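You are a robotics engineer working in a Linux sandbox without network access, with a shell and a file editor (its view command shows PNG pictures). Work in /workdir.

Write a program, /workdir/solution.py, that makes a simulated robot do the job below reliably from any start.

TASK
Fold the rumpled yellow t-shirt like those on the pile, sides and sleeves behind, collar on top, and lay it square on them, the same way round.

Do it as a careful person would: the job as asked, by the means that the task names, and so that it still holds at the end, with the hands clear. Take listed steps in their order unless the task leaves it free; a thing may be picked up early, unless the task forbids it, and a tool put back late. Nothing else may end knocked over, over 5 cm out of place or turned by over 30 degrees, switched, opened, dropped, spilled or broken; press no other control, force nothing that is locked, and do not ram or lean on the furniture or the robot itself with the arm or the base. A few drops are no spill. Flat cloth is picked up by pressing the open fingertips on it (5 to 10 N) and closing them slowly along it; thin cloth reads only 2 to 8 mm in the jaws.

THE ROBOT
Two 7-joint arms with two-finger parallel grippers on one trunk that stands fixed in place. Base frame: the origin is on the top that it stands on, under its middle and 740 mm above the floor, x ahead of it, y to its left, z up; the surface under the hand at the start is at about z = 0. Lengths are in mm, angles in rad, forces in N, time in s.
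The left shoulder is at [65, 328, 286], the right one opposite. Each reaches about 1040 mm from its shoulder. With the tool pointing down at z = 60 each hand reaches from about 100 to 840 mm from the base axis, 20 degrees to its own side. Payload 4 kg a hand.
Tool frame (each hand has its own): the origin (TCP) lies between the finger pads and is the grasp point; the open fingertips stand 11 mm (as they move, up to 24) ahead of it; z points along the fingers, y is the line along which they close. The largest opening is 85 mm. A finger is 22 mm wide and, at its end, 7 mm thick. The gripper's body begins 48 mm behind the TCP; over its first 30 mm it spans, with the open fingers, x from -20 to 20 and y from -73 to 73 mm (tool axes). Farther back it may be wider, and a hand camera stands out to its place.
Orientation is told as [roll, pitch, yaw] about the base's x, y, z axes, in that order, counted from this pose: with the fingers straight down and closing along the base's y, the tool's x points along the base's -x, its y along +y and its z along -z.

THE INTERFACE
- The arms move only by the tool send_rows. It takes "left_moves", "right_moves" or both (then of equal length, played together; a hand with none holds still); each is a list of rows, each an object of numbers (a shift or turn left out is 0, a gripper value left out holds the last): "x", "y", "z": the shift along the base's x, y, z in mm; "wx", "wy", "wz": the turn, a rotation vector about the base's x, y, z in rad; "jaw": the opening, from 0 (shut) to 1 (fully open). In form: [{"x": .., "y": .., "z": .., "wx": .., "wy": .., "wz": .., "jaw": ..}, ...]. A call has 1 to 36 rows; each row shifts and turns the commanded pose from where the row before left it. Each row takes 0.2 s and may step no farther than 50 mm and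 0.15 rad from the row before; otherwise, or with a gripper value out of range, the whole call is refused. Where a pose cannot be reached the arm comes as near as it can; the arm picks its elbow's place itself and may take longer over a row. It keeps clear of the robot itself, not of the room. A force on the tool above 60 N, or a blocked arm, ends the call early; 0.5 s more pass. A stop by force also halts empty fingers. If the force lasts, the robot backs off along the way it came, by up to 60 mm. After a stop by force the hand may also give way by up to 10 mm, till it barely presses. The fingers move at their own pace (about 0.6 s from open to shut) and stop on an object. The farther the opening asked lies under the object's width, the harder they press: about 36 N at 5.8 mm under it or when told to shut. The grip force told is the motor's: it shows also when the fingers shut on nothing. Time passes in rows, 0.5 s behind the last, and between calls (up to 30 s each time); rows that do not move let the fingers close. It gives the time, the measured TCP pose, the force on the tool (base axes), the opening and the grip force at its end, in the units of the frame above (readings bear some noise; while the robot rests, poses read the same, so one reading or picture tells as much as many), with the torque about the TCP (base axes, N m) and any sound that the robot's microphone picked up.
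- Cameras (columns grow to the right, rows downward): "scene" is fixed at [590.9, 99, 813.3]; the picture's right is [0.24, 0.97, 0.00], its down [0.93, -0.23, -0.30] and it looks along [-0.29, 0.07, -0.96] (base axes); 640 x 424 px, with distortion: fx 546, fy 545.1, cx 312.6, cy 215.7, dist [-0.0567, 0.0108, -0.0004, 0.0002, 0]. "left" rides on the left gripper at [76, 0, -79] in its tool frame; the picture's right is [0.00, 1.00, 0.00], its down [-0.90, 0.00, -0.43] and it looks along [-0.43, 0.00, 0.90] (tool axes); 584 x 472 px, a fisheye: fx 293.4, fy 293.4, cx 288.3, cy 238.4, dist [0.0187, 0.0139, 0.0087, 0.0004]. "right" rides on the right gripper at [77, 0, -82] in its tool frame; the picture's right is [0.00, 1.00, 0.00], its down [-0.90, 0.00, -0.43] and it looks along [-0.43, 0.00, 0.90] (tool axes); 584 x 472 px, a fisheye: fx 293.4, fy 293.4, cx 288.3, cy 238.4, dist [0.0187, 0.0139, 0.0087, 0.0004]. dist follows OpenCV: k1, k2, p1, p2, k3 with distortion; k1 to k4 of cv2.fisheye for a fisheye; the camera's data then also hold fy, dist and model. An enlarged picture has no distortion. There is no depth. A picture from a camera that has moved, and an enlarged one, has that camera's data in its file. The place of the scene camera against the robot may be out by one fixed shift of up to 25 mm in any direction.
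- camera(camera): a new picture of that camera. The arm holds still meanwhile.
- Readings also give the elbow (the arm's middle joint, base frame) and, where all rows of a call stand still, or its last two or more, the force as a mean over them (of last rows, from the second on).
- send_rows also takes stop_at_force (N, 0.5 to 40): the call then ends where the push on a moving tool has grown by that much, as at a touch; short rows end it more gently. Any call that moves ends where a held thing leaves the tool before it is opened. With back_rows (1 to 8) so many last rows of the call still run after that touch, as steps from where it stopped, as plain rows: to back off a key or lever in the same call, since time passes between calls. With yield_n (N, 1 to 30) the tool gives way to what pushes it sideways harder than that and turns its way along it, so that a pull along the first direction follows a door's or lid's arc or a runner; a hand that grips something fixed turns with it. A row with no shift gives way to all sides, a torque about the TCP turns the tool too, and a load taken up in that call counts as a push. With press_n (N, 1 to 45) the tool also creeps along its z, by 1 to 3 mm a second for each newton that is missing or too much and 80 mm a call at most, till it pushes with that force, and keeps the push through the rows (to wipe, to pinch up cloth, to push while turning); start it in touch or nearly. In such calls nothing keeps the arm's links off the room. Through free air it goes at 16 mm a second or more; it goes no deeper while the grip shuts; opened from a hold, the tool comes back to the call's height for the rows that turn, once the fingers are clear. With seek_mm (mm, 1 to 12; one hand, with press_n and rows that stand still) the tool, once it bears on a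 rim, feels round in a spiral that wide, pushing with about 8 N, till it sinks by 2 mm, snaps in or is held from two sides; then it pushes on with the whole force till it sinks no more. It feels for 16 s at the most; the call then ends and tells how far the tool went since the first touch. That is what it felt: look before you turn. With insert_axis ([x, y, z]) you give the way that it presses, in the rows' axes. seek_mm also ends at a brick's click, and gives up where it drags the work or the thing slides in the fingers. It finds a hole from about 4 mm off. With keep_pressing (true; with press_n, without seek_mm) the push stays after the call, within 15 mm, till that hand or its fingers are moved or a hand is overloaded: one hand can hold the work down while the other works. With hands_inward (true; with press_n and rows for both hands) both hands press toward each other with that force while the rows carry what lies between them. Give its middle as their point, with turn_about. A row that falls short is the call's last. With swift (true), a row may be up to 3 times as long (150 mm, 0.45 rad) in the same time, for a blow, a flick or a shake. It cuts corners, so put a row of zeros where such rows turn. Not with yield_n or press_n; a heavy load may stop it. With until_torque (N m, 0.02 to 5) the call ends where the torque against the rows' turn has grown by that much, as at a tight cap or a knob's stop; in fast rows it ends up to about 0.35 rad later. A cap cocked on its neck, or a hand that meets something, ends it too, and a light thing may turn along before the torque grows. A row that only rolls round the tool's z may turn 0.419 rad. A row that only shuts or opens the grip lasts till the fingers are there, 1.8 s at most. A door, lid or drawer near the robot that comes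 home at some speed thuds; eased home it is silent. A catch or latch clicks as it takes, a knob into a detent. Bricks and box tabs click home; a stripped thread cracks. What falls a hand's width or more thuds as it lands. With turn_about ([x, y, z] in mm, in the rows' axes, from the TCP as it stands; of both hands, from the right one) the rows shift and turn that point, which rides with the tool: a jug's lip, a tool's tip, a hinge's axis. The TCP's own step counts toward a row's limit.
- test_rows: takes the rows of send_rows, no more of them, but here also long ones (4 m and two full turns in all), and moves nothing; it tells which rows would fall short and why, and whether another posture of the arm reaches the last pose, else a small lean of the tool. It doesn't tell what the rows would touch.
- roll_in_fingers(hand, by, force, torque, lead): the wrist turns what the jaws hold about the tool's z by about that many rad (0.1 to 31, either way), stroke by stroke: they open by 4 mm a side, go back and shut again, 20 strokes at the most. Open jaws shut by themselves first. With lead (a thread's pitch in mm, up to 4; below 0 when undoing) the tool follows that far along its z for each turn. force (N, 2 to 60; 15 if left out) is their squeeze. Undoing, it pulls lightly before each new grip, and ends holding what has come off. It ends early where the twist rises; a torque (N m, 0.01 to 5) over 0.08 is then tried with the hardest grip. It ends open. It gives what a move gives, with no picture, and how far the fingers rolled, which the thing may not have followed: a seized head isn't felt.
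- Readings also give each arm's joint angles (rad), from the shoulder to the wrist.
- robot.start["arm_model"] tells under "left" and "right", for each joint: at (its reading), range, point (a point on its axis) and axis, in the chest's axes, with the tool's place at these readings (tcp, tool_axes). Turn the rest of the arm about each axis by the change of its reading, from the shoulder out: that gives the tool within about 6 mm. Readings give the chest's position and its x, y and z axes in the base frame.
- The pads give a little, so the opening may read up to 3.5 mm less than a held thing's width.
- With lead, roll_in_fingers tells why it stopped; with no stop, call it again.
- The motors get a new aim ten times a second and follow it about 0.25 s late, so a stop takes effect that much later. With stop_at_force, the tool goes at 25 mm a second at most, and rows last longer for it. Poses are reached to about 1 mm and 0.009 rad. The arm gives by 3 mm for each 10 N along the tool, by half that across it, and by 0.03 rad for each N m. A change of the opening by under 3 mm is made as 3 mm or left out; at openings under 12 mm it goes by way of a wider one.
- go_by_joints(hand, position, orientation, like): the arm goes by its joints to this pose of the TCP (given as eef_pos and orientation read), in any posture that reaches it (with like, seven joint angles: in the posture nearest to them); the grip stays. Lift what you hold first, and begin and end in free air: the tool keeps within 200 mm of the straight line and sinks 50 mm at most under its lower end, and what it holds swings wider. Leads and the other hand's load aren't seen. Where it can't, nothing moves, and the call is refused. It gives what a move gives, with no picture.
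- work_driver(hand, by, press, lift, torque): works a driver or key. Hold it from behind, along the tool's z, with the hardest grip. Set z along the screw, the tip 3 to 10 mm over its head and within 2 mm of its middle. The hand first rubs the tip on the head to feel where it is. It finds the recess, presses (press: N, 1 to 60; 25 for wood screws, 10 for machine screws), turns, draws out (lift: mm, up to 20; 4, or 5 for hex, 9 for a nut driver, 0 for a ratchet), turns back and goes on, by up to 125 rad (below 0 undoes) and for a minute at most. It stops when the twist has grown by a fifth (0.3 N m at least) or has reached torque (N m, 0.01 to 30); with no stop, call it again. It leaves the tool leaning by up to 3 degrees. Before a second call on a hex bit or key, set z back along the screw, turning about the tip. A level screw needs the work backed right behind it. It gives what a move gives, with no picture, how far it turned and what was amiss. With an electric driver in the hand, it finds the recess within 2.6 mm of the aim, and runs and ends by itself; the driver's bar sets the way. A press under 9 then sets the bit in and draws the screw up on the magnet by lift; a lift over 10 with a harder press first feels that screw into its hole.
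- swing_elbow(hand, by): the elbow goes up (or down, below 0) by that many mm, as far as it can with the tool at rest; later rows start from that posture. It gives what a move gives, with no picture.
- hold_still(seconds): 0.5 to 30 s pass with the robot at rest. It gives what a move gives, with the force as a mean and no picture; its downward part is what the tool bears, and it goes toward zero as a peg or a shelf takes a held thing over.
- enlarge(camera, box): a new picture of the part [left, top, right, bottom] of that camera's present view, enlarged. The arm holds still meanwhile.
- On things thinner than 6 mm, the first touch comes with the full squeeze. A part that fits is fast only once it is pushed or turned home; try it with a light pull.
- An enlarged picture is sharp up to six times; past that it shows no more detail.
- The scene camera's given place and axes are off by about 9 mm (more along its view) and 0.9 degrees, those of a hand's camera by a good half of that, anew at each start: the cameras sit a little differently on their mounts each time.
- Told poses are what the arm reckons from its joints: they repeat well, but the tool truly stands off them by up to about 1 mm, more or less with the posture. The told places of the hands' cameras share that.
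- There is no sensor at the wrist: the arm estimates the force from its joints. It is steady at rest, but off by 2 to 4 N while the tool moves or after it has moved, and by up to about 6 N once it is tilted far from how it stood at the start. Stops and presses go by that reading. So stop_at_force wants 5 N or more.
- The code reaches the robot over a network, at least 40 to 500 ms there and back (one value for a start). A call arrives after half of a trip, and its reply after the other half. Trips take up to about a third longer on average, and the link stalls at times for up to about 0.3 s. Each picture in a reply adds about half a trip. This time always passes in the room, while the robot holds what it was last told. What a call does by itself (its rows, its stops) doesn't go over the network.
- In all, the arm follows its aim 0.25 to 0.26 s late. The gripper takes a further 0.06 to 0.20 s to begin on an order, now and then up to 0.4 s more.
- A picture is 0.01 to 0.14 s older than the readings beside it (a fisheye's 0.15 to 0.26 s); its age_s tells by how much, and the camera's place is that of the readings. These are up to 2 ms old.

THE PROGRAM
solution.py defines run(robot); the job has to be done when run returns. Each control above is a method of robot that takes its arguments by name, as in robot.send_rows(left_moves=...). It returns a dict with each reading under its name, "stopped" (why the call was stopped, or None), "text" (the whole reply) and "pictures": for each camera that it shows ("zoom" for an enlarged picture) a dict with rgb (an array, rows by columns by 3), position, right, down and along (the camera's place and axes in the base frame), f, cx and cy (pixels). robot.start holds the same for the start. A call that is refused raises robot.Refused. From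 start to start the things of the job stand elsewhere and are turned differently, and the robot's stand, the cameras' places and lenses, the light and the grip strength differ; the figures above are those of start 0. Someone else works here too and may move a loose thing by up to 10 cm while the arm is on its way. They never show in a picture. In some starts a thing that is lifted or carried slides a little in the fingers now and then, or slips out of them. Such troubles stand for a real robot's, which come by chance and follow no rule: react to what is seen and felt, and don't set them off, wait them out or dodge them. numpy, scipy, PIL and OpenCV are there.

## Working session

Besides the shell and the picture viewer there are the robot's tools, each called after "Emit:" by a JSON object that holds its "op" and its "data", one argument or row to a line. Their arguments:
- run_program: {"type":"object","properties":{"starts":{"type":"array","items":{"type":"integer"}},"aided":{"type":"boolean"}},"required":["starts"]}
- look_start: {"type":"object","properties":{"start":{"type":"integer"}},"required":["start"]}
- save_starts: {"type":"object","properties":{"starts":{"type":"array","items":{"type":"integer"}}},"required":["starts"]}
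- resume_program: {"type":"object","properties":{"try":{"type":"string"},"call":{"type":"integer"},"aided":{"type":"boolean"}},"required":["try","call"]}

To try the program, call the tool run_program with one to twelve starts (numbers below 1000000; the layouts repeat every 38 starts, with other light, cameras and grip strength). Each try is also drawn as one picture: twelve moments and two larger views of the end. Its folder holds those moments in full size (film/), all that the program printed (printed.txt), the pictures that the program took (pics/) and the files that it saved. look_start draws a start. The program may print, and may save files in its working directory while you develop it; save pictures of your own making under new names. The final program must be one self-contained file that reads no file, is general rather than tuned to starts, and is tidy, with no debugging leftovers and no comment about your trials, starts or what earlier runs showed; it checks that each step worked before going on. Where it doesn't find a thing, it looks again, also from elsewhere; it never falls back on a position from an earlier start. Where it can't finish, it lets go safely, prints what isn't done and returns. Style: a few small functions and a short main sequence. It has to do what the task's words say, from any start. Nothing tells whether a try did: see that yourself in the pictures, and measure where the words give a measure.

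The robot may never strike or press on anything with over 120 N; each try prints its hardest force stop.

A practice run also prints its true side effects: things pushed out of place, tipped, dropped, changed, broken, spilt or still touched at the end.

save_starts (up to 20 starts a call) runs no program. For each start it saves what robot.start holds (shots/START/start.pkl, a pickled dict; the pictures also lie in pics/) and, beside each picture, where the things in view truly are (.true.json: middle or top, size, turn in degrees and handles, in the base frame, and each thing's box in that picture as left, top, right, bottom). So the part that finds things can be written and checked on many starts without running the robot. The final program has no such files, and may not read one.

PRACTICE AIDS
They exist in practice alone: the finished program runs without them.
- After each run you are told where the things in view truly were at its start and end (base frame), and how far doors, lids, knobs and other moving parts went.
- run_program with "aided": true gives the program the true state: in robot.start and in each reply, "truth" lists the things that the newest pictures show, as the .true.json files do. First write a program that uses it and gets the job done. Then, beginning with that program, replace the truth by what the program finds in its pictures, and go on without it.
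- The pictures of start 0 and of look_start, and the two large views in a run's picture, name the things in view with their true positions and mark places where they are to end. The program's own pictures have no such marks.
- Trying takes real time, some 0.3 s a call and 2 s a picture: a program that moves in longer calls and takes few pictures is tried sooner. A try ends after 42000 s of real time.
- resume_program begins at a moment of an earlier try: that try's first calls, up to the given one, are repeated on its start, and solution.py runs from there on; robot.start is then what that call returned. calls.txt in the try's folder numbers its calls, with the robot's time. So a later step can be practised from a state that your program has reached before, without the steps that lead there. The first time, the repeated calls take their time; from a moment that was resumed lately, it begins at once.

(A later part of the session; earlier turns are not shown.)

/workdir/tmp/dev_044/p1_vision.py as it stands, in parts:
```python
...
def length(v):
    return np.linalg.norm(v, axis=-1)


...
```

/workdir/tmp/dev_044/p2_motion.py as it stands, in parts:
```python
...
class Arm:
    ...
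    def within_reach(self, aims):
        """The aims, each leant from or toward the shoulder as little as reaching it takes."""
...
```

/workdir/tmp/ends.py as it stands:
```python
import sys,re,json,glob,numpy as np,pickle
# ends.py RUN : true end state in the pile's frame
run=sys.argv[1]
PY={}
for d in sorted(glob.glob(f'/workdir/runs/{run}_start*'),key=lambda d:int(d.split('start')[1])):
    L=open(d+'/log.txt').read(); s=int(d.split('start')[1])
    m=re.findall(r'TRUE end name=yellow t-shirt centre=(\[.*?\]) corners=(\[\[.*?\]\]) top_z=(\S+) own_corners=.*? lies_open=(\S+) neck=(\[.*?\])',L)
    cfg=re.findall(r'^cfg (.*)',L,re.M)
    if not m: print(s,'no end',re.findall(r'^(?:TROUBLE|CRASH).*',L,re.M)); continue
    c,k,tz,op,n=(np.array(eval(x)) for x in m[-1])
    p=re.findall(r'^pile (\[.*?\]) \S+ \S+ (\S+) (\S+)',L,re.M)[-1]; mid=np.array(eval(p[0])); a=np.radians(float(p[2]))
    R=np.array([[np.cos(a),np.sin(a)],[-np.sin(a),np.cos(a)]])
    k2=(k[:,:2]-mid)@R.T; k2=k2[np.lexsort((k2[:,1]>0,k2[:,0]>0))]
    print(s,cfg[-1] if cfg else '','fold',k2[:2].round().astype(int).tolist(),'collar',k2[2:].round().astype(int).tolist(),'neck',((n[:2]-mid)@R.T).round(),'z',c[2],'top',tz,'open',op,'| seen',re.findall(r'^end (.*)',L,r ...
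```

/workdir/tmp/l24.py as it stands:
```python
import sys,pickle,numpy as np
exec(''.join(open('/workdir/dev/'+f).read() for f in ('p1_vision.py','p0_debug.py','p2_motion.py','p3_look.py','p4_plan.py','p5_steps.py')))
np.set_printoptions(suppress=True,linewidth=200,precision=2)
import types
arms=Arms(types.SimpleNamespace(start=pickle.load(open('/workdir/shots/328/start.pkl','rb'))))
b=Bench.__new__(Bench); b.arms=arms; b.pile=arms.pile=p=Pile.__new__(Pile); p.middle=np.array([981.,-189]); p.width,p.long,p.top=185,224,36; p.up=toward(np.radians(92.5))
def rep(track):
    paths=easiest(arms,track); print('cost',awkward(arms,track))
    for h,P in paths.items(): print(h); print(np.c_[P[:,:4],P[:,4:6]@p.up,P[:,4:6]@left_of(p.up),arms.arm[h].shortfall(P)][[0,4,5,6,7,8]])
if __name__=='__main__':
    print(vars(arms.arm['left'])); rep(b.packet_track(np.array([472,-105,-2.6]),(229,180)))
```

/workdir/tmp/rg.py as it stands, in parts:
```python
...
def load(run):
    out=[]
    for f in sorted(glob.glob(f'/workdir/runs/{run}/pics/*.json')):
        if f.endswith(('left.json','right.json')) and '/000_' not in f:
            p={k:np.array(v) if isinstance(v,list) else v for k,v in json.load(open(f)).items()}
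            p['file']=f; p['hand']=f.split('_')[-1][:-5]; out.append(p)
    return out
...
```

View /workdir/tmp/v.png

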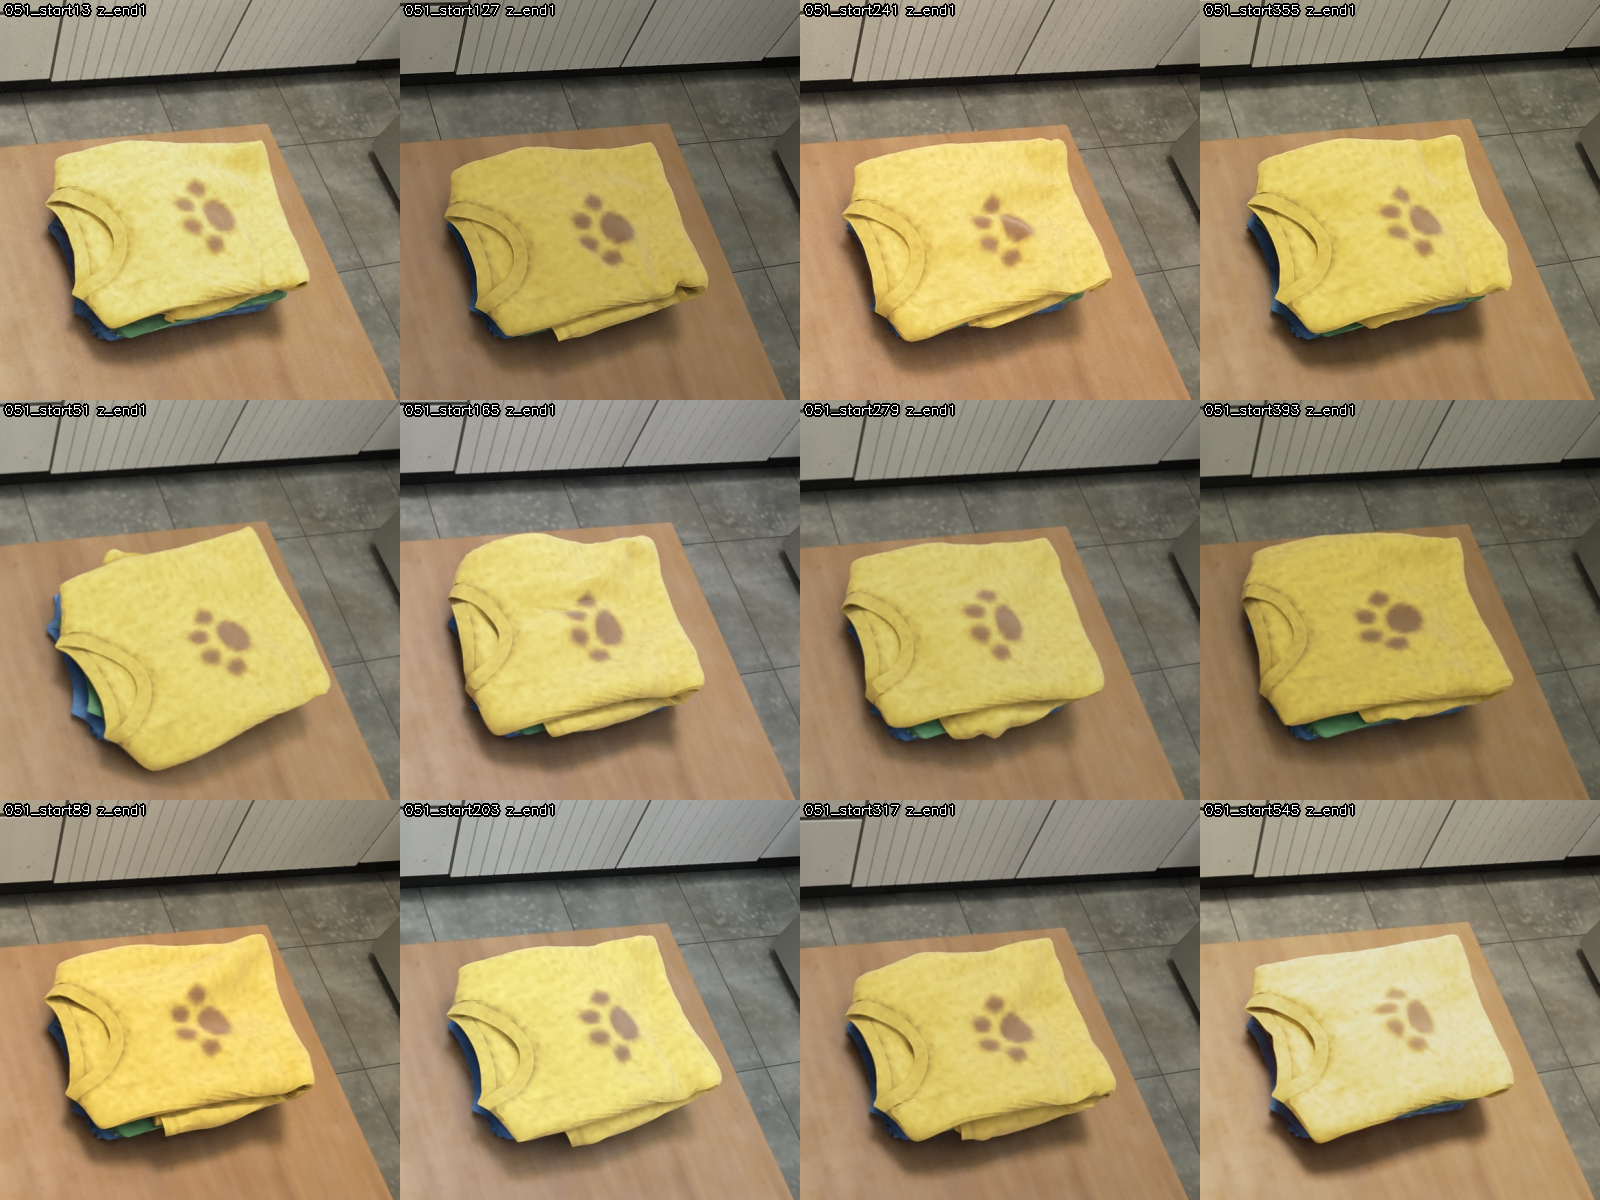

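```bash
cd /workdir; grep -B1 -A9 "^carry" runs/051_start51/log.txt | cut -c1-330; for s in 13 127 241 355 165 279 393 89 203 317 545; do grep "^track stack" runs/051_start$s/log.txt | cut -c1-300; done; grep -E "^(pile|half|flat)" runs/051_start51/log.txt; python3 - <<'E'
import pickle,numpy as np
for s in (13, 51, 89, 127, 165, 203, 241, 279, 317, 355, 393, 545):
    d=pickle.load(open(f'/workdir/shots/{s}/start.pkl','rb')); print(s,d['chest position'],np.round(d['arm_model']['left']['point'][:2]).tolist())
E
```

```text
track stack -0.87 left: [411.78, 45.15, 8.84, -1.08, 0.23, -0.42, 0.0] -> [807.74, -274.15, 60.0, 0.04, 1.04, -0.27, 0.0] right: [472.42, -68.08, 8.0, 2.06, 0.18, -0.33, 0.0] -> [936.64, -282.86, 60.0, 3.18, 0.6, 0.63, 0.0]
carry -0.06 229.81 196.45
  travel[36] t=264.0 r=1478 l:[407, 57, 130] F[0, 0, -1] w43.3 q-1.0,2.6 r:[468, -60, 132] F[-1, 1, -1] w42.5 q0.0,-2.1
  travel[2] t=265.7 r=1480 l:[407, 57, 130] F[0, 0, -1] w43.3 q-1.0,2.6 r:[467, -60, 130] F[-1, 1, -1] w42.5 q0.0,-2.1
  pinch[3] t=268.3 r=1491 l:[406, 54, 32] F[-1, -2, 3] w43.3 q0.2,2.7 r:[468, -60, 32] F[0, -1, 3] w42.9 q0.0,-2.2
  pinch[9] t=276.6 r=1703 l:[408, 52, 33] F[0, -2, 8] w8.1 q0.2,2.7 r:[468, -60, 33] F[-1, 0, 7] w8.1 q0.0,-2.2
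  follow[36] t=285.1 r=1907 l:[785, -226, 112] F[1, -1, -1] w7.0 q1.3,-0.8 r:[922, -253, 116] F[1, 1, 0] w6.7 q-0.9,0.3
  follow[3] t=286.3 r=1953 l:[788, -265, 74] F[0, 3, 5] w7.0 q1.3,-1.0 r:[924, -296, 76] F[0, 1, 2] w6.7 q-0.9,0.4
  let_go[4] t=289.6 r=2052 l:[787, -309, 72] F[0, 1, 0] w28.1 q1.6,-1.3 r:[924, -342, 80] F[2, 1, 0] w28.1 q-0.9,0.5
  let_go[3] t=291.5 r=2079 l:[787, -294, 161] F[1, 1, -1] w28.1 q1.4,-1.0 r:[924, -358, 170] F[1, 0, -1] w28.1 q-0.9,0.4
  travel[36] t=299.2 r=2086 l:[407, 350, 391] F[1, -2, 0] w85.1 q1.3,3.1 r:[401, -378, 396] F[1, 1, 0] w85.1 q-0.8,0.1 left hand out of reach, approached as far as the arm can: row 35 (row 35: joint 5, 7 at its end (1 is at the shoulder); short by 17.0 mm and 0.14 rad)
--
track stack -0.86 left: [801.43, -309.09, 8.84, 0.08, 1.18, -0.56, 0.0] -> [803.55, -271.7, 60.0, 0.04, 1.02, -0.26, 0.0] right: [938.72, -297.67, 8.12, 3.22, 0.91, 0.05, 0.0] -> [941.77, -280.26, 60.0, 3.18, 0.62, 0.64, 0.0]
carry -0.09 225.19 205.76
  travel[5] t=327.1 r=2118 l:[390, 379, 400] F[0, -1, 0] w85.1 q2.0,-2.2 r:[390, -380, 400] F[2, 1, 0] w85.1 q-0.3,0.1
  travel[36] t=337.3 r=2127 l:[780, -299, 157] F[1, 0, 0] w42.5 q1.1,0.8 r:[920, -299, 164] F[0, 1, -1] w42.5 q-0.0,0.2
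  travel[2] t=338.3 r=2128 l:[780, -299, 157] F[1, 0, 0] w42.5 q1.1,0.8 r:[920, -299, 164] F[0, 1, -1] w42.5 q-0.0,0.2
  pinch[3] t=339.4 r=2141 l:[781, -299, 68] F[0, 2, 8] w44.0 q1.4,0.7 r:[921, -298, 72] F[-1, 2, 5] w42.9 q-0.1,0.2
  pinch[9] t=347.8 r=2322 l:[780, -305, 52] F[-2, 4, 11] w0.0 q1.2,0.7 r:[921, -296, 72] F[-2, 4, 9] w6.3 q-0.0,0.2
MISSED
  let_go[2] t=351.4 r=2373 l:[752, -285, 57] F[1, 0, 1] w28.1 q1.4,0.6 r:[886, -300, 83] F[0, 0, -2] w28.1 q-0.1,0.2
  let_go[2] t=352.5 r=2379 l:[752, -270, 147] F[1, 0, -2] w28.1 q1.3,0.7 r:[886, -316, 173] F[0, 2, 0] w28.1 q-0.1,0.2
  travel[36] t=360.3 r=2384 l:[389, 378, 400] F[-1, -2, 1] w85.1 q2.1,-2.1 r:[390, -380, 401] F[1, -1, 0] w85.1 q0.0,0.2
--
track stack -0.86 left: [805.34, -297.82, 8.84, 0.05, 1.17, -0.56, 0.0] -> [796.25, -272.22, 60.0, 0.04, 0.99, -0.25, 0.0] right: [957.47, -290.95, 8.24, 3.19, 0.98, 0.04, 0.0] -> [948.98, -279.98, 60.0, 3.18, 0.65, 0.64, 0.0]
carry -0.01 225.19 220.29
  travel[13] t=367.8 r=2392 l:[390, 380, 400] F[0, 0, 0] w85.1 q2.0,-2.2 r:[390, -380, 400] F[1, 0, 1] w85.1 q0.0,0.2
  travel[36] t=376.9 r=2398 l:[785, -288, 157] F[0, 1, -1] w42.9 q1.1,0.8 r:[938, -290, 164] F[0, 0, -2] w42.5 q0.0,0.0
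  travel[2] t=377.9 r=2398 l:[785, -288, 157] F[-1, 1, -1] w42.9 q1.1,0.8 r:[937, -290, 164] F[0, 0, -2] w42.5 q0.0,0.0
  pinch[3] t=379.1 r=2405 l:[782, -292, 62] F[-1, -2, 4] w42.9 q1.3,0.7 r:[940, -292, 70] F[0, 0, 3] w42.5 q-0.0,0.0
  pinch[9] t=387.1 r=2526 l:[791, -291, 54] F[-3, 2, 8] w0.0 q1.2,0.8 r:[942, -290, 70] F[-1, 2, 10] w8.1 q-0.0,0.0
MISSED
  let_go[2] t=390.6 r=2574 l:[763, -270, 61] F[1, 1, -2] w28.1 q1.4,0.7 r:[905, -294, 78] F[1, 2, -1] w28.5 q-0.0,0.1
  let_go[2] t=391.6 r=2585 l:[763, -256, 151] F[0, 1, -1] w28.1 q1.3,0.8 r:[904, -308, 166] F[1, 2, -1] w28.5 q-0.1,0.1
  travel[36] t=399.5 r=2592 l:[389, 379, 400] F[0, 0, 0] w85.1 q2.1,-2.1 r:[391, -379, 400] F[2, -1, 0] w85.1 q-0.0,0.1
--
track stack -0.87 left: [809.02, -297.13, 8.84, 0.0, 1.19, -0.59, 0.0] -> [794.02, -272.42, 60.0, 0.04, 0.99, -0.25, 0.0] right: [965.49, -296.4, 8.24, 3.15, 1.0, 0.02, 0.0] -> [950.93, -279.94, 60.0, 3.18, 0.65, 0.64, 0.0]
carry 0.07 225.19 224.48
  travel[13] t=407.0 r=2601 l:[390, 380, 401] F[0, 0, 0] w85.1 q2.0,-2.2 r:[389, -379, 401] F[1, 0, 0] w85.1 q-0.0,0.1
  travel[36] t=416.8 r=2609 l:[788, -286, 156] F[2, 0, -3] w42.5 q1.2,1.0 r:[945, -298, 162] F[0, 1, -2] w42.9 q0.0,-0.1
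  travel[2] t=418.4 r=2610 l:[788, -286, 157] F[2, 0, -2] w42.5 q1.2,1.0 r:[945, -298, 163] F[0, 1, -2] w42.9 q0.0,-0.1
  pinch[3] t=419.8 r=2618 l:[788, -290, 62] F[1, 0, 7] w42.5 q1.4,0.9 r:[946, -296, 64] F[1, 1, 0] w42.9 q0.0,-0.1
  pinch[9] t=434.3 r=2839 l:[789, -293, 60] F[-4, 2, 11] w0.0 q1.3,0.9 r:[984, -297, 45] F[-3, 1, 6] w0.4 q0.0,-0.1
TROUBLE a pinch missed the cloth
  let_go[2] t=436.7 r=2874 l:[761, -271, 64] F[3, -2, 4] w28.1 q1.5,0.8 r:[949, -297, 58] F[1, 1, 0] w28.5 q0.0,-0.1
  let_go[2] t=437.8 r=2883 l:[760, -254, 149] F[2, 0, -1] w28.1 q1.4,0.9 r:[949, -312, 148] F[0, 1, -3] w28.5 q-0.0,-0.0
  travel[36] t=445.6 r=2889 l:[390, 379, 400] F[-1, -1, -1] w85.1 q2.0,-2.2 r:[390, -380, 400] F[2, 0, 0] w84.7 q-0.1,0.1
track stack -0.88 left: [398.86, 47.9, 8.84, -1.03, 0.25, -0.41, 0.0] -> [819.48, -273.13, 60.0, 0.06, 1.07, -0.3, 0.0] right: [456.19, -46.86, 7.88, 2.11, 0.19, -0.31, 0.0] -> [930.82, -280.77, 60.0, 3.2, 0.57, 0.63, 0.0]
track stack -0.87 left: [403.46, 53.09, 8.84, -1.05, 0.24, -0.42, 0.0] -> [817.12, -270.92, 60.0, 0.05, 1.08, -0.3, 0.0] right: [458.64, -43.57, 7.88, 2.09, 0.18, -0.31, 0.0] -> [928.97, -280.36, 60.0, 3.19, 0.57, 0.63, 0.0]
track stack -0.88 left: [416.93, 17.4, 8.84, -1.06, 0.23, -0.42, 0.0] -> [817.16, -274.33, 60.0, 0.04, 1.08, -0.3, 0.0] right: [471.94, -81.23, 7.88, 2.08, 0.18, -0.31, 0.0] -> [930.52, -283.91, 60.0, 3.18, 0.58, 0.63, 0.0]
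track stack -0.87 left: [394.32, 40.97, 8.84, -0.98, 0.27, -0.4, 0.0] -> [815.54, -271.19, 60.0, 0.04, 1.06, -0.28, 0.0] right: [458.72, -54.35, 7.88, 2.16, 0.2, -0.3, 0.0] -> [931.07, -280.44, 60.0, 3.18, 0.57, 0.63, 0.0]
track stack -0.87 left: [408.41, 32.53, 8.84, -1.09, 0.22, -0.42, 0.0] -> [814.28, -269.46, 60.0, 0.04, 1.06, -0.28, 0.0] right: [463.33, -71.62, 7.88, 2.06, 0.17, -0.32, 0.0] -> [932.47, -278.88, 60.0, 3.18, 0.58, 0.64, 0.0]
track stack -0.87 left: [403.66, 42.01, 8.84, -1.04, 0.24, -0.41, 0.0] -> [817.02, -273.69, 60.0, 0.06, 1.07, -0.3, 0.0] right: [460.76, -55.06, 7.88, 2.1, 0.18, -0.31, 0.0] -> [930.25, -281.73, 60.0, 3.2, 0.57, 0.63, 0.0]
track stack -0.88 left: [400.39, 50.84, 8.84, -1.02, 0.25, -0.41, 0.0] -> [810.84, -275.73, 60.0, 0.04, 1.06, -0.29, 0.0] right: [466.36, -57.23, 8.0, 2.12, 0.2, -0.32, 0.0] -> [937.9, -284.23, 60.0, 3.18, 0.6, 0.63, 0.0]
track stack -0.88 left: [390.35, 59.87, 8.84, -1.04, 0.24, -0.41, 0.0] -> [807.38, -288.44, 60.0, 0.05, 1.04, -0.3, 0.0] right: [449.46, -40.24, 7.76, 2.1, 0.18, -0.3, 0.0] -> [923.72, -286.88, 60.0, 3.19, 0.54, 0.63, 0.0]
track stack -0.88 left: [401.21, 37.97, 8.84, -1.08, 0.23, -0.42, 0.0] -> [805.77, -286.86, 60.0, 0.05, 1.05, -0.3, 0.0] right: [456.31, -65.85, 7.76, 2.06, 0.16, -0.3, 0.0] -> [923.39, -285.68, 60.0, 3.19, 0.54, 0.63, 0.0]
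track stack -0.87 left: [391.94, 36.22, 8.84, -1.04, 0.24, -0.41, 0.0] -> [804.15, -283.25, 60.0, 0.04, 1.03, -0.28, 0.0] right: [451.54, -64.83, 7.76, 2.1, 0.18, -0.3, 0.0] -> [921.54, -282.5, 60.0, 3.19, 0.55, 0.63, 0.0]
track stack -0.87 left: [400.47, 49.41, 8.84, -1.08, 0.23, -0.42, 0.0] -> [808.62, -285.02, 60.0, 0.04, 1.05, -0.29, 0.0] right: [452.15, -47.38, 7.64, 2.06, 0.16, -0.29, 0.0] -> [918.43, -284.78, 60.0, 3.19, 0.52, 0.63, 0.0]
pile [879.17, -188.14] 185.81 225.08 36.0 92.34
pile [879.86, -188.38] 185.86 226.75 36.0 93.01
flat [635.02, 86.77, -152.87] [-157.2, 156.69] [1.33, 423.11] 439.27
half [639.56, 93.66, -151.66] [[37.87, -58.93], [43.19, 58.93]] [[374.57, -58.93], [374.57, 58.93]] 0.0
pile [879.21, -188.15] 186.02 225.19 36.0 92.29
13 [0.1, -0.0, 285.8] [[60.0, 330.0, -128.0], [62.0, 335.0, 0.0]]
51 [-0.2, 0.1, 285.7] [[60.0, 330.0, -128.0], [63.0, 334.0, 0.0]]
89 [-0.0, -0.2, 285.6] [[60.0, 330.0, -128.0], [63.0, 334.0, 0.0]]
127 [-0.0, -0.0, 285.7] [[60.0, 330.0, -128.0], [62.0, 335.0, 0.0]]
165 [-0.2, -0.0, 285.7] [[60.0, 330.0, -128.0], [63.0, 334.0, 0.0]]
203 [0.0, -0.1, 285.7] [[60.0, 330.0, -128.0], [63.0, 334.0, 0.0]]
241 [0.1, 0.2, 285.8] [[60.0, 330.0, -128.0], [62.0, 335.0, 0.0]]
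279 [0.0, -0.0, 285.9] [[60.0, 330.0, -128.0], [62.0, 335.0, 0.0]]
317 [0.0, 0.1, 285.8] [[60.0, 330.0, -128.0], [63.0, 335.0, 0.0]]
355 [-0.0, 0.0, 285.8] [[60.0, 330.0, -128.0], [63.0, 335.0, 0.0]]
393 [0.0, -0.1, 286.0] [[60.0, 330.0, -128.0], [63.0, 335.0, 0.0]]
545 [0.1, -0.1, 285.9] [[60.0, 330.0, -128.0], [61.0, 335.0, 0.0]]
```

```bash
cd /workdir/tmp; cat > l38b.py <<'E'
src=open('l38.py').read().split("    print(n,d")[0]
src+='''    Q={h:arms.arm[h].within_reach(np.vstack([q,q[-1]+[*(-45*p.up),8,0,0,0,0]])) for h,q in P.items()}
    print(n,p.middle.round(),round(pl[4]),*[(h,'along',q[-2:,4:6]@p.up,'tilt',length(q[-2:,4:6])) for h,q in Q.items()])
'''
exec(src)
E
python3 l38b.py | sed 's/array//g'; for r in 030 031 033 034 037; do python3 ends.py $r; done 2>/dev/null | awk '{print $1%38, $0}' | sort -n | sed "s/{[^}]*}//" | cut -c1-190
```

```text
0 [292. 402.] -133 ('right', 'along', ([-0.3, -0.4]), 'tilt', ([0.42, 0.52])) ('left', 'along', ([0.6, 0.6]), 'tilt', ([0.6, 0.6]))
1 [537. 327.] -178 ('right', 'along', ([-0.01, -0.09]), 'tilt', ([0.59, 0.66])) ('left', 'along', ([0.4 , 0.28]), 'tilt', ([0.4 , 0.28]))
2 [541. 273.] 137 ('right', 'along', ([0.6 , 0.59]), 'tilt', ([0.6 , 0.61])) ('left', 'along', ([0.46, 0.35]), 'tilt', ([0.47, 0.39]))
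3 [753. 204.] 138 ('right', 'along', ([0.4 , 0.37]), 'tilt', ([0.74, 0.78])) ('left', 'along', ([-0.13, -0.21]), 'tilt', ([0.46, 0.53]))
4 [587. 382.] -173 ('right', 'along', ([-0.29, -0.39]), 'tilt', ([0.78, 0.89])) ('left', 'along', ([0.25, 0.13]), 'tilt', ([0.25, 0.13]))
5 [543. 345.] 137 ('right', 'along', ([0.6, 0.6]), 'tilt', ([0.64, 0.66])) ('left', 'along', ([0.51, 0.41]), 'tilt', ([0.51, 0.44]))
6 [291. 402.] -133 ('right', 'along', ([-0.3 , -0.39]), 'tilt', ([0.43, 0.52])) ('left', 'along', ([0.6, 0.6]), 'tilt', ([0.6, 0.6]))
7 [536. 325.] 180 ('right', 'along', ([ 0.04, -0.03]), 'tilt', ([0.58, 0.65])) ('left', 'along', ([0.4 , 0.28]), 'tilt', ([0.4 , 0.28]))
8 [388. 375.] -177 ('right', 'along', ([0.25, 0.18]), 'tilt', ([0.54, 0.59])) ('left', 'along', ([0.6, 0.6]), 'tilt', ([0.6, 0.6]))
9 [487. 377.] -178 ('right', 'along', ([ 0.06, -0.01]), 'tilt', ([0.63, 0.7 ])) ('left', 'along', ([0.5, 0.4]), 'tilt', ([0.5, 0.4]))
10 [823. 274.] 137 ('right', 'along', ([0.35, 0.32]), 'tilt', ([1.01, 1.09])) ('left', 'along', ([-0.19, -0.29]), 'tilt', ([0.64, 0.75]))
11 [286. 376.] -177 ('right', 'along', ([0.4 , 0.35]), 'tilt', ([0.53, 0.55])) ('left', 'along', ([0.6, 0.6]), 'tilt', ([0.6, 0.6]))
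12 [821. 203.] 136 ('right', 'along', ([0.34, 0.31]), 'tilt', ([0.88, 0.93])) ('left', 'along', ([-0.27, -0.38]), 'tilt', ([0.64, 0.75]))
13 [ 881. -189.] 93 ('left', 'along', ([-0.37, -0.54]), 'tilt', ([1.11, 1.34])) ('right', 'along', ([0.6, 0.6]), 'tilt', ([0.87, 0.9 ]))
14 [680. 275.] 136 ('right', 'along', ([0.53, 0.52]), 'tilt', ([0.71, 0.75])) ('left', 'along', ([0.15, 0.06]), 'tilt', ([0.38, 0.42]))
15 [292. 400.] -134 ('right', 'along', ([-0.29, -0.39]), 'tilt', ([0.44, 0.53])) ('left', 'along', ([0.6, 0.6]), 'tilt', ([0.6, 0.6]))
16 [387. 376.] -177 ('right', 'along', ([0.25, 0.17]), 'tilt', ([0.54, 0.6 ])) ('left', 'along', ([0.6, 0.6]), 'tilt', ([0.6, 0.6]))
17 [489. 378.] -178 ('right', 'along', ([ 0.05, -0.03]), 'tilt', ([0.62, 0.71])) ('left', 'along', ([0.5 , 0.38]), 'tilt', ([0.5 , 0.38]))
18 [470. 275.] 137 ('right', 'along', ([0.6, 0.6]), 'tilt', ([0.6, 0.6])) ('left', 'along', ([0.6 , 0.52]), 'tilt', ([0.6 , 0.52]))
19 [291. 400.] -133 ('right', 'along', ([-0.3, -0.4]), 'tilt', ([0.42, 0.52])) ('left', 'along', ([0.6, 0.6]), 'tilt', ([0.6, 0.6]))
20 [539. 201.] 137 ('right', 'along', ([0.6 , 0.59]), 'tilt', ([0.6 , 0.59])) ('left', 'along', ([0.4 , 0.27]), 'tilt', ([0.42, 0.32]))
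21 [682. 415.] 137 ('right', 'along', ([0.57, 0.56]), 'tilt', ([0.94, 1.  ])) ('left', 'along', ([0.26, 0.18]), 'tilt', ([0.45, 0.49]))
22 [753. 273.] 138 ('right', 'along', ([0.43, 0.4 ]), 'tilt', ([0.83, 0.9 ])) ('left', 'along', ([-0.04, -0.13]), 'tilt', ([0.48, 0.55]))
23 [291. 379.] -178 ('right', 'along', ([0.4 , 0.35]), 'tilt', ([0.53, 0.56])) ('left', 'along', ([0.6, 0.6]), 'tilt', ([0.6, 0.6]))
24 [ 981. -189.] 93 ('left', 'along', ([-0.49, -0.51]), 'tilt', ([1.39, 1.42])) ('right', 'along', ([0.59, 0.58]), 'tilt', ([1.18, 1.24]))
25 [682. 276.] 138 ('right', 'along', ([0.51, 0.49]), 'tilt', ([0.72, 0.75])) ('left', 'along', ([0.12, 0.03]), 'tilt', ([0.37, 0.41]))
27 [687. 206.] 136 ('right', 'along', ([0.51, 0.49]), 'tilt', ([0.64, 0.67])) ('left', 'along', ([ 0.05, -0.03]), 'tilt', ([0.35, 0.4 ]))
28 [255. 434.] -133 ('right', 'along', ([-0.33, -0.42]), 'tilt', ([0.5 , 0.59])) ('left', 'along', ([0.6, 0.6]), 'tilt', ([0.6, 0.6]))
29 [438. 326.] -178 ('right', 'along', ([0.21, 0.14]), 'tilt', ([0.5 , 0.55])) ('left', 'along', ([0.6 , 0.53]), 'tilt', ([0.6 , 0.53]))
30 [491. 376.] -179 ('right', 'along', ([ 0.06, -0.  ]), 'tilt', ([0.63, 0.7 ])) ('left', 'along', ([0.5, 0.4]), 'tilt', ([0.5, 0.4]))
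31 [588. 376.] -176 ('right', 'along', ([-0.21, -0.29]), 'tilt', ([0.77, 0.86])) ('left', 'along', ([0.25, 0.1 ]), 'tilt', ([0.25, 0.12]))
32 [337. 427.] -178 ('right', 'along', ([0.28, 0.23]), 'tilt', ([0.61, 0.67])) ('left', 'along', ([0.6, 0.6]), 'tilt', ([0.6, 0.6]))
33 [291. 399.] -134 ('right', 'along', ([-0.27, -0.39]), 'tilt', ([0.41, 0.53])) ('left', 'along', ([0.6, 0.6]), 'tilt', ([0.6, 0.6]))
37 [611. 344.] 137 ('right', 'along', ([0.58, 0.58]), 'tilt', ([0.71, 0.73])) ('left', 'along', ([0.36, 0.26]), 'tilt', ([0.42, 0.4 ]))
0 38  fold [[-115, -93], [-120, 88]] collar [[104, -84], [91, 92]] neck [103.   5.] z 54.0 top 75.0 open 0.3 | seen [-92.34, 89.0] [-117.27, 113.02] loose 3.16 fill 0.93
1 1  fold [[-116, -97], [-115, 93]] collar [[98, -85], [84, 93]] neck [105.   6.] z 56.0 top 77.0 open 0.29 | seen [-92.57, 87.42] [-114.16, 112.93] loose 3.14 fill 0.94
1 39  fold [[-113, -93], [-115, 92]] collar [[108, -74], [95, 93]] neck [106.   4.] z 54.0 top 75.0 open 0.3 | seen [-83.94, 90.09] [-114.77, 115.67] loose 3.45 fill 0.92
2 2 no end ['TROUBLE the cloth slipped from the fingers', 'TROUBLE the cloth slipped from the fingers', 'TROUBLE the shirt does not come to lie flat', 'TROUBLE the shirt does not come to lie
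2 306  fold [[-109, -89], [-115, 88]] collar [[92, -98], [93, 84]] neck [106. -22.] z 57.0 top 84.0 open 0.29 | seen [-92.18, 94.52] [-117.83, 109.45] loose 5.45 fill 0.89
2 40 no end ['TROUBLE the cloth slipped from the fingers', 'TROUBLE the shirt is not to be seen', 'TROUBLE the shirt is not to be seen']
2 40  fold [[-105, -89], [-113, 82]] collar [[103, -119], [90, 112]] neck [122.   7.] z 54.0 top 81.0 open 0.33 | seen [-98.62, 95.32] [-117.9, 112.76] loose 8.44 fill 0.88
2 78  fold [[-111, -91], [-117, 88]] collar [[104, -89], [82, 106]] neck [106.  -1.] z 54.0 top 76.0 open 0.3 | seen [-92.91, 93.88] [-122.3, 108.26] loose 15.43 fill 0.88
3 231 no end ['TROUBLE the shirt is not to be seen', 'TROUBLE the pile is not clearly to be seen']
3 231  fold [[-124, -90], [-110, 91]] collar [[104, -111], [108, 83]] neck [118. -14.] z 55.0 top 75.0 open 0.32 | seen [-108.78, 90.83] [-123.26, 117.56] loose 6.67 fill 0.9
5 119  fold [[-106, -106], [-127, 65]] collar [[117, -93], [85, 94]] neck [114. -14.] z 54.0 top 74.0 open 0.32 | seen [-107.58, 82.95] [-122.87, 113.2] loose 12.83 fill 0.91
5 309  fold [[-112, -83], [-108, 83]] collar [[96, -98], [107, 89]] neck [111. -11.] z 55.0 top 78.0 open 0.29 | seen [-89.96, 83.31] [-116.94, 110.51] loose 6.2 fill 0.88
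5 43  fold [[-100, -96], [-97, 73]] collar [[100, -113], [75, 108]] neck [105.   5.] z 53.0 top 75.0 open 0.3 | seen [-95.26, 98.07] [-105.05, 104.55] loose 14.57 fill 0.83
5 43  fold [[-110, -96], [-100, 88]] collar [[87, -112], [111, 79]] neck [116. -16.] z 56.0 top 77.0 open 0.31 | seen [-99.46, 82.75] [-113.86, 108.64] loose 14.0 fill 0.87
5 43  fold [[-113, -94], [-110, 80]] collar [[114, -89], [121, 45]] neck [109. -11.] z 56.0 top 80.0 open 0.3 | seen [-92.41, 92.74] [-116.63, 102.66] loose 8.5 fill 0.87
5 81  fold [[-103, -108], [-106, 82]] collar [[102, -93], [76, 113]] neck [103.   8.] z 53.0 top 73.0 open 0.31 | seen [-99.85, 102.18] [-107.88, 106.72] loose 9.09 fill 0.89
6 44  fold [[-115, -85], [-123, 93]] collar [[111, -68], [91, 104]] neck [105.  16.] z 54.0 top 76.0 open 0.3 | seen [-79.92, 93.97] [-117.7, 111.81] loose 3.54 fill 0.92
7 45  fold [[-114, -91], [-120, 80]] collar [[111, -84], [106, 91]] neck [114.   2.] z 55.0 top 74.0 open 0.31 | seen [-88.63, 90.27] [-114.0, 117.99] loose 5.9 fill 0.93
8 312  fold [[-126, -89], [-109, 95]] collar [[84, -102], [95, 73]] neck [ 98. -15.] z 55.0 top 78.0 open 0.29 | seen [-88.43, 81.84] [-120.86, 104.26] loose 4.96 fill 0.96
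9 47  fold [[-106, -90], [-117, 85]] collar [[110, -80], [98, 100]] neck [115.   6.] z 56.0 top 77.0 open 0.3 | seen [-88.05, 89.32] [-111.24, 120.29] loose 6.6 fill 0.92
10 48  fold [[-134, -91], [-111, 80]] collar [[96, -100], [103, 84]] neck [108. -24.] z 56.0 top 78.0 open 0.31 | seen [-104.93, 83.61] [-116.72, 115.1] loose 4.03 fill 0.9
11 49  fold [[-115, -92], [-121, 87]] collar [[101, -88], [108, 91]] neck [120.  -5.] z 55.0 top 79.0 open 0.31 | seen [-86.33, 91.37] [-119.57, 120.68] loose 9.73 fill 0.92
12 50  fold [[-128, -97], [-106, 92]] collar [[90, -93], [95, 89]] neck [ 99. -17.] z 54.0 top 76.0 open 0.31 | seen [-102.55, 94.36] [-115.0, 108.92] loose 9.01 fill 0.9
13 317  fold [[-112, -95], [-127, 79]] collar [[100, -92], [88, 100]] neck [104.  16.] z 56.0 top 80.0 open 0.31 | seen [-102.28, 84.18] [-132.23, 112.53] loose 10.17 fill 0.9
13 51  fold [[-111, -100], [-96, 77]] collar [[105, -87], [79, 102]] neck [106.   1.] z 56.0 top 86.0 open 0.3 | seen [-103.87, 93.94] [-107.61, 106.4] loose 12.67 fill 0.87
13 89 no end ['TROUBLE the cloth slipped from the fingers', 'TROUBLE the cloth slipped from the fingers', 'TROUBLE the shirt does not come to lie flat']
13 89  fold [[-110, -97], [-138, 68]] collar [[108, -76], [72, 101]] neck [97. 22.] z 54.0 top 75.0 open 0.3 | seen [-95.89, 92.07] [-118.63, 108.22] loose 6.35 fill 0.9
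14 52  fold [[-125, -84], [-104, 86]] collar [[108, -99], [119, 68]] neck [118. -14.] z 55.0 top 77.0 open 0.3 | seen [-97.03, 89.65] [-115.04, 114.6] loose 4.75 fill 0.89
15 53  fold [[-109, -97], [-131, 89]] collar [[106, -68], [89, 93]] neck [99.  4.] z 56.0 top 81.0 open 0.29 | seen [-88.38, 91.96] [-116.22, 111.73] loose 4.57 fill 0.91
16 320  fold [[-115, -92], [-111, 83]] collar [[113, -85], [98, 91]] neck [122. -12.] z 59.0 top 88.0 open 0.32 | seen [-97.43, 93.87] [-122.61, 122.18] loose 10.09 fill 0.87
16 54  fold [[-116, -92], [-116, 87]] collar [[118, -84], [98, 99]] neck [116.   0.] z 55.0 top 77.0 open 0.31 | seen [-88.83, 88.58] [-119.72, 119.43] loose 10.46 fill 0.9
17 55 no end ['TROUBLE the shirt is not to be seen', 'TROUBLE the shirt is not to be seen']
17 55  fold [[-108, -92], [-117, 90]] collar [[112, -75], [97, 96]] neck [110.   9.] z 55.0 top 75.0 open 0.3 | seen [-85.46, 93.29] [-112.06, 117.7] loose 4.16 fill 0.93
18 132  fold [[-119, -59], [-98, 91]] collar [[92, -114], [104, 90]] neck [115.  -9.] z 56.0 top 80.0 open 0.31 | seen [-97.39, 89.97] [-114.8, 111.84] loose 11.47 fill 0.86
18 56  fold [[-108, -76], [-104, 92]] collar [[94, -68], [83, 90]] neck [93. 13.] z 55.0 top 79.0 open 0.27 | seen [-85.7, 87.41] [-109.46, 100.55] loose 8.6 fill 0.91
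18 56  fold [[-111, -86], [-113, 103]] collar [[104, -93], [105, 74]] neck [116. -16.] z 53.0 top 74.0 open 0.33 | seen [-93.26, 112.44] [-116.64, 118.82] loose 8.04 fill 0.89
18 56  fold [[-113, -93], [-125, 109]] collar [[100, -93], [101, 93]] neck [111. -15.] z 46.0 top 69.0 open 0.37 | seen [-96.3, 135.95] [-116.8, 116.05] loose 20.83 fill 0.83
18 94 no end ['TROUBLE the hands did not get to the cloth', 'TROUBLE the shirt does not come to lie flat']
18 94  fold [[-115, -91], [-104, 81]] collar [[104, -99], [87, 90]] neck [107.  -1.] z 56.0 top 77.0 open 0.3 | seen [-97.62, 84.09] [-114.75, 107.26] loose 7.51 fill 0.89
19 57  fold [[-111, -86], [-117, 84]] collar [[105, -82], [114, 61]] neck [103.   8.] z 55.0 top 74.0 open 0.29 | seen [-86.81, 85.48] [-114.55, 111.87] loose 8.49 fill 0.9
20 58  fold [[-104, -99], [-108, 91]] collar [[101, -100], [96, 104]] neck [113. -14.] z 53.0 top 76.0 open 0.32 | seen [-93.02, 106.28] [-109.24, 116.03] loose 2.2 fill 0.93
20 58  fold [[-114, -84], [-107, 87]] collar [[103, -99], [101, 91]] neck [114.  -9.] z 56.0 top 79.0 open 0.31 | seen [-91.56, 95.51] [-116.57, 112.76] loose 10.3 fill 0.88
20 58  fold [[-93, -91], [-104, 89]] collar [[134, -74], [98, 107]] neck [122.  15.] z 55.0 top 84.0 open 0.31 | seen [-87.29, 96.99] [-106.73, 127.24] loose 9.54 fill 0.91
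21 325  fold [[-109, -87], [-94, 82]] collar [[119, -87], [111, 85]] neck [118. -24.] z 57.0 top 77.0 open 0.29 | seen [-91.11, 78.9] [-106.05, 116.87] loose 9.08 fill 0.86
21 59  fold [[-107, -94], [-113, 83]] collar [[120, -80], [102, 105]] neck [121.  17.] z 55.0 top 75.0 open 0.32 | seen [-91.38, 93.78] [-115.63, 115.44] loose 7.93 fill 0.9
22 60  fold [[-121, -107], [-127, 73]] collar [[108, -79], [88, 106]] neck [110.  20.] z 53.0 top 76.0 open 0.34 | seen [-87.73, 101.96] [-129.47, 110.27] loose 5.42 fill 0.9
23 61  fold [[-95, -84], [-107, 92]] collar [[86, -111], [95, 74]] neck [104. -26.] z 57.0 top 82.0 open 0.29 | seen [-102.62, 86.23] [-115.02, 109.86] loose 5.41 fill 0.86
24 24 no end []
24 328  fold [[-113, -22], [-90, 71]] collar [[132, -57], [122, 73]] neck [116. -35.] z 60.0 top 90.0 open 0.24 | seen [-71.8, 63.16] [-98.89, 125.96] loose 5.64 fill 0.84
25 329  fold [[-119, -89], [-116, 94]] collar [[103, -93], [99, 88]] neck [112.   1.] z 55.0 top 79.0 open 0.31 | seen [-93.15, 94.22] [-117.2, 110.44] loose 3.11 fill 0.93
25 63  fold [[-122, -102], [-118, 79]] collar [[96, -94], [96, 79]] neck [105.   2.] z 53.0 top 77.0 open 0.31 | seen [-98.35, 77.43] [-118.44, 113.45] loose 1.93 fill 0.92
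27 65  fold [[-132, -88], [-112, 94]] collar [[83, -87], [94, 76]] neck [ 94. -23.] z 54.0 top 73.0 open 0.29 | seen [-95.88, 86.35] [-115.85, 103.17] loose 3.91 fill 0.89
28 66  fold [[-107, -98], [-129, 87]] collar [[102, -75], [93, 97]] neck [103.  14.] z 55.0 top 80.0 open 0.3 | seen [-87.14, 90.69] [-119.59, 116.2] loose 6.5 fill 0.95
29 67  fold [[-111, -89], [-113, 91]] collar [[109, -85], [102, 91]] neck [114.   1.] z 55.0 top 74.0 open 0.3 | seen [-86.06, 87.71] [-112.49, 116.88] loose 6.09 fill 0.92
30 68  fold [[-111, -92], [-117, 87]] collar [[108, -75], [88, 107]] neck [105.   9.] z 54.0 top 76.0 open 0.3 | seen [-90.77, 95.13] [-112.78, 115.59] loose 3.26 fill 0.9
31 69  fold [[-120, -91], [-136, 78]] collar [[98, -75], [79, 100]] neck [100.  12.] z 55.0 top 78.0 open 0.3 | seen [-77.74, 90.9] [-119.25, 106.81] loose 4.15 fill 0.91
33 71  fold [[-111, -98], [-118, 93]] collar [[110, -81], [98, 91]] neck [110.   4.] z 55.0 top 77.0 open 0.31 | seen [-95.73, 93.95] [-117.24, 118.87] loose 4.48 fill 0.92
37 303  fold [[-118, -89], [-108, 83]] collar [[111, -94], [112, 77]] neck [118. -21.] z 57.0 top 77.0 open 0.3 | seen [-95.48, 81.08] [-123.51, 116.58] loose 4.99 fill 0.9
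37 75  fold [[-111, -95], [-109, 83]] collar [[104, -94], [98, 73]] neck [108. -12.] z 56.0 top 79.0 open 0.29 | seen [-95.04, 88.1] [-115.19, 108.1] loose 6.12 fill 0.89
37 75  fold [[-114, -75], [-101, 97]] collar [[115, -56], [92, 101]] neck [108.  20.] z 57.0 top 79.0 open 0.29 | seen [-79.29, 100.23] [-117.46, 105.55] loose 9.45 fill 0.87
```

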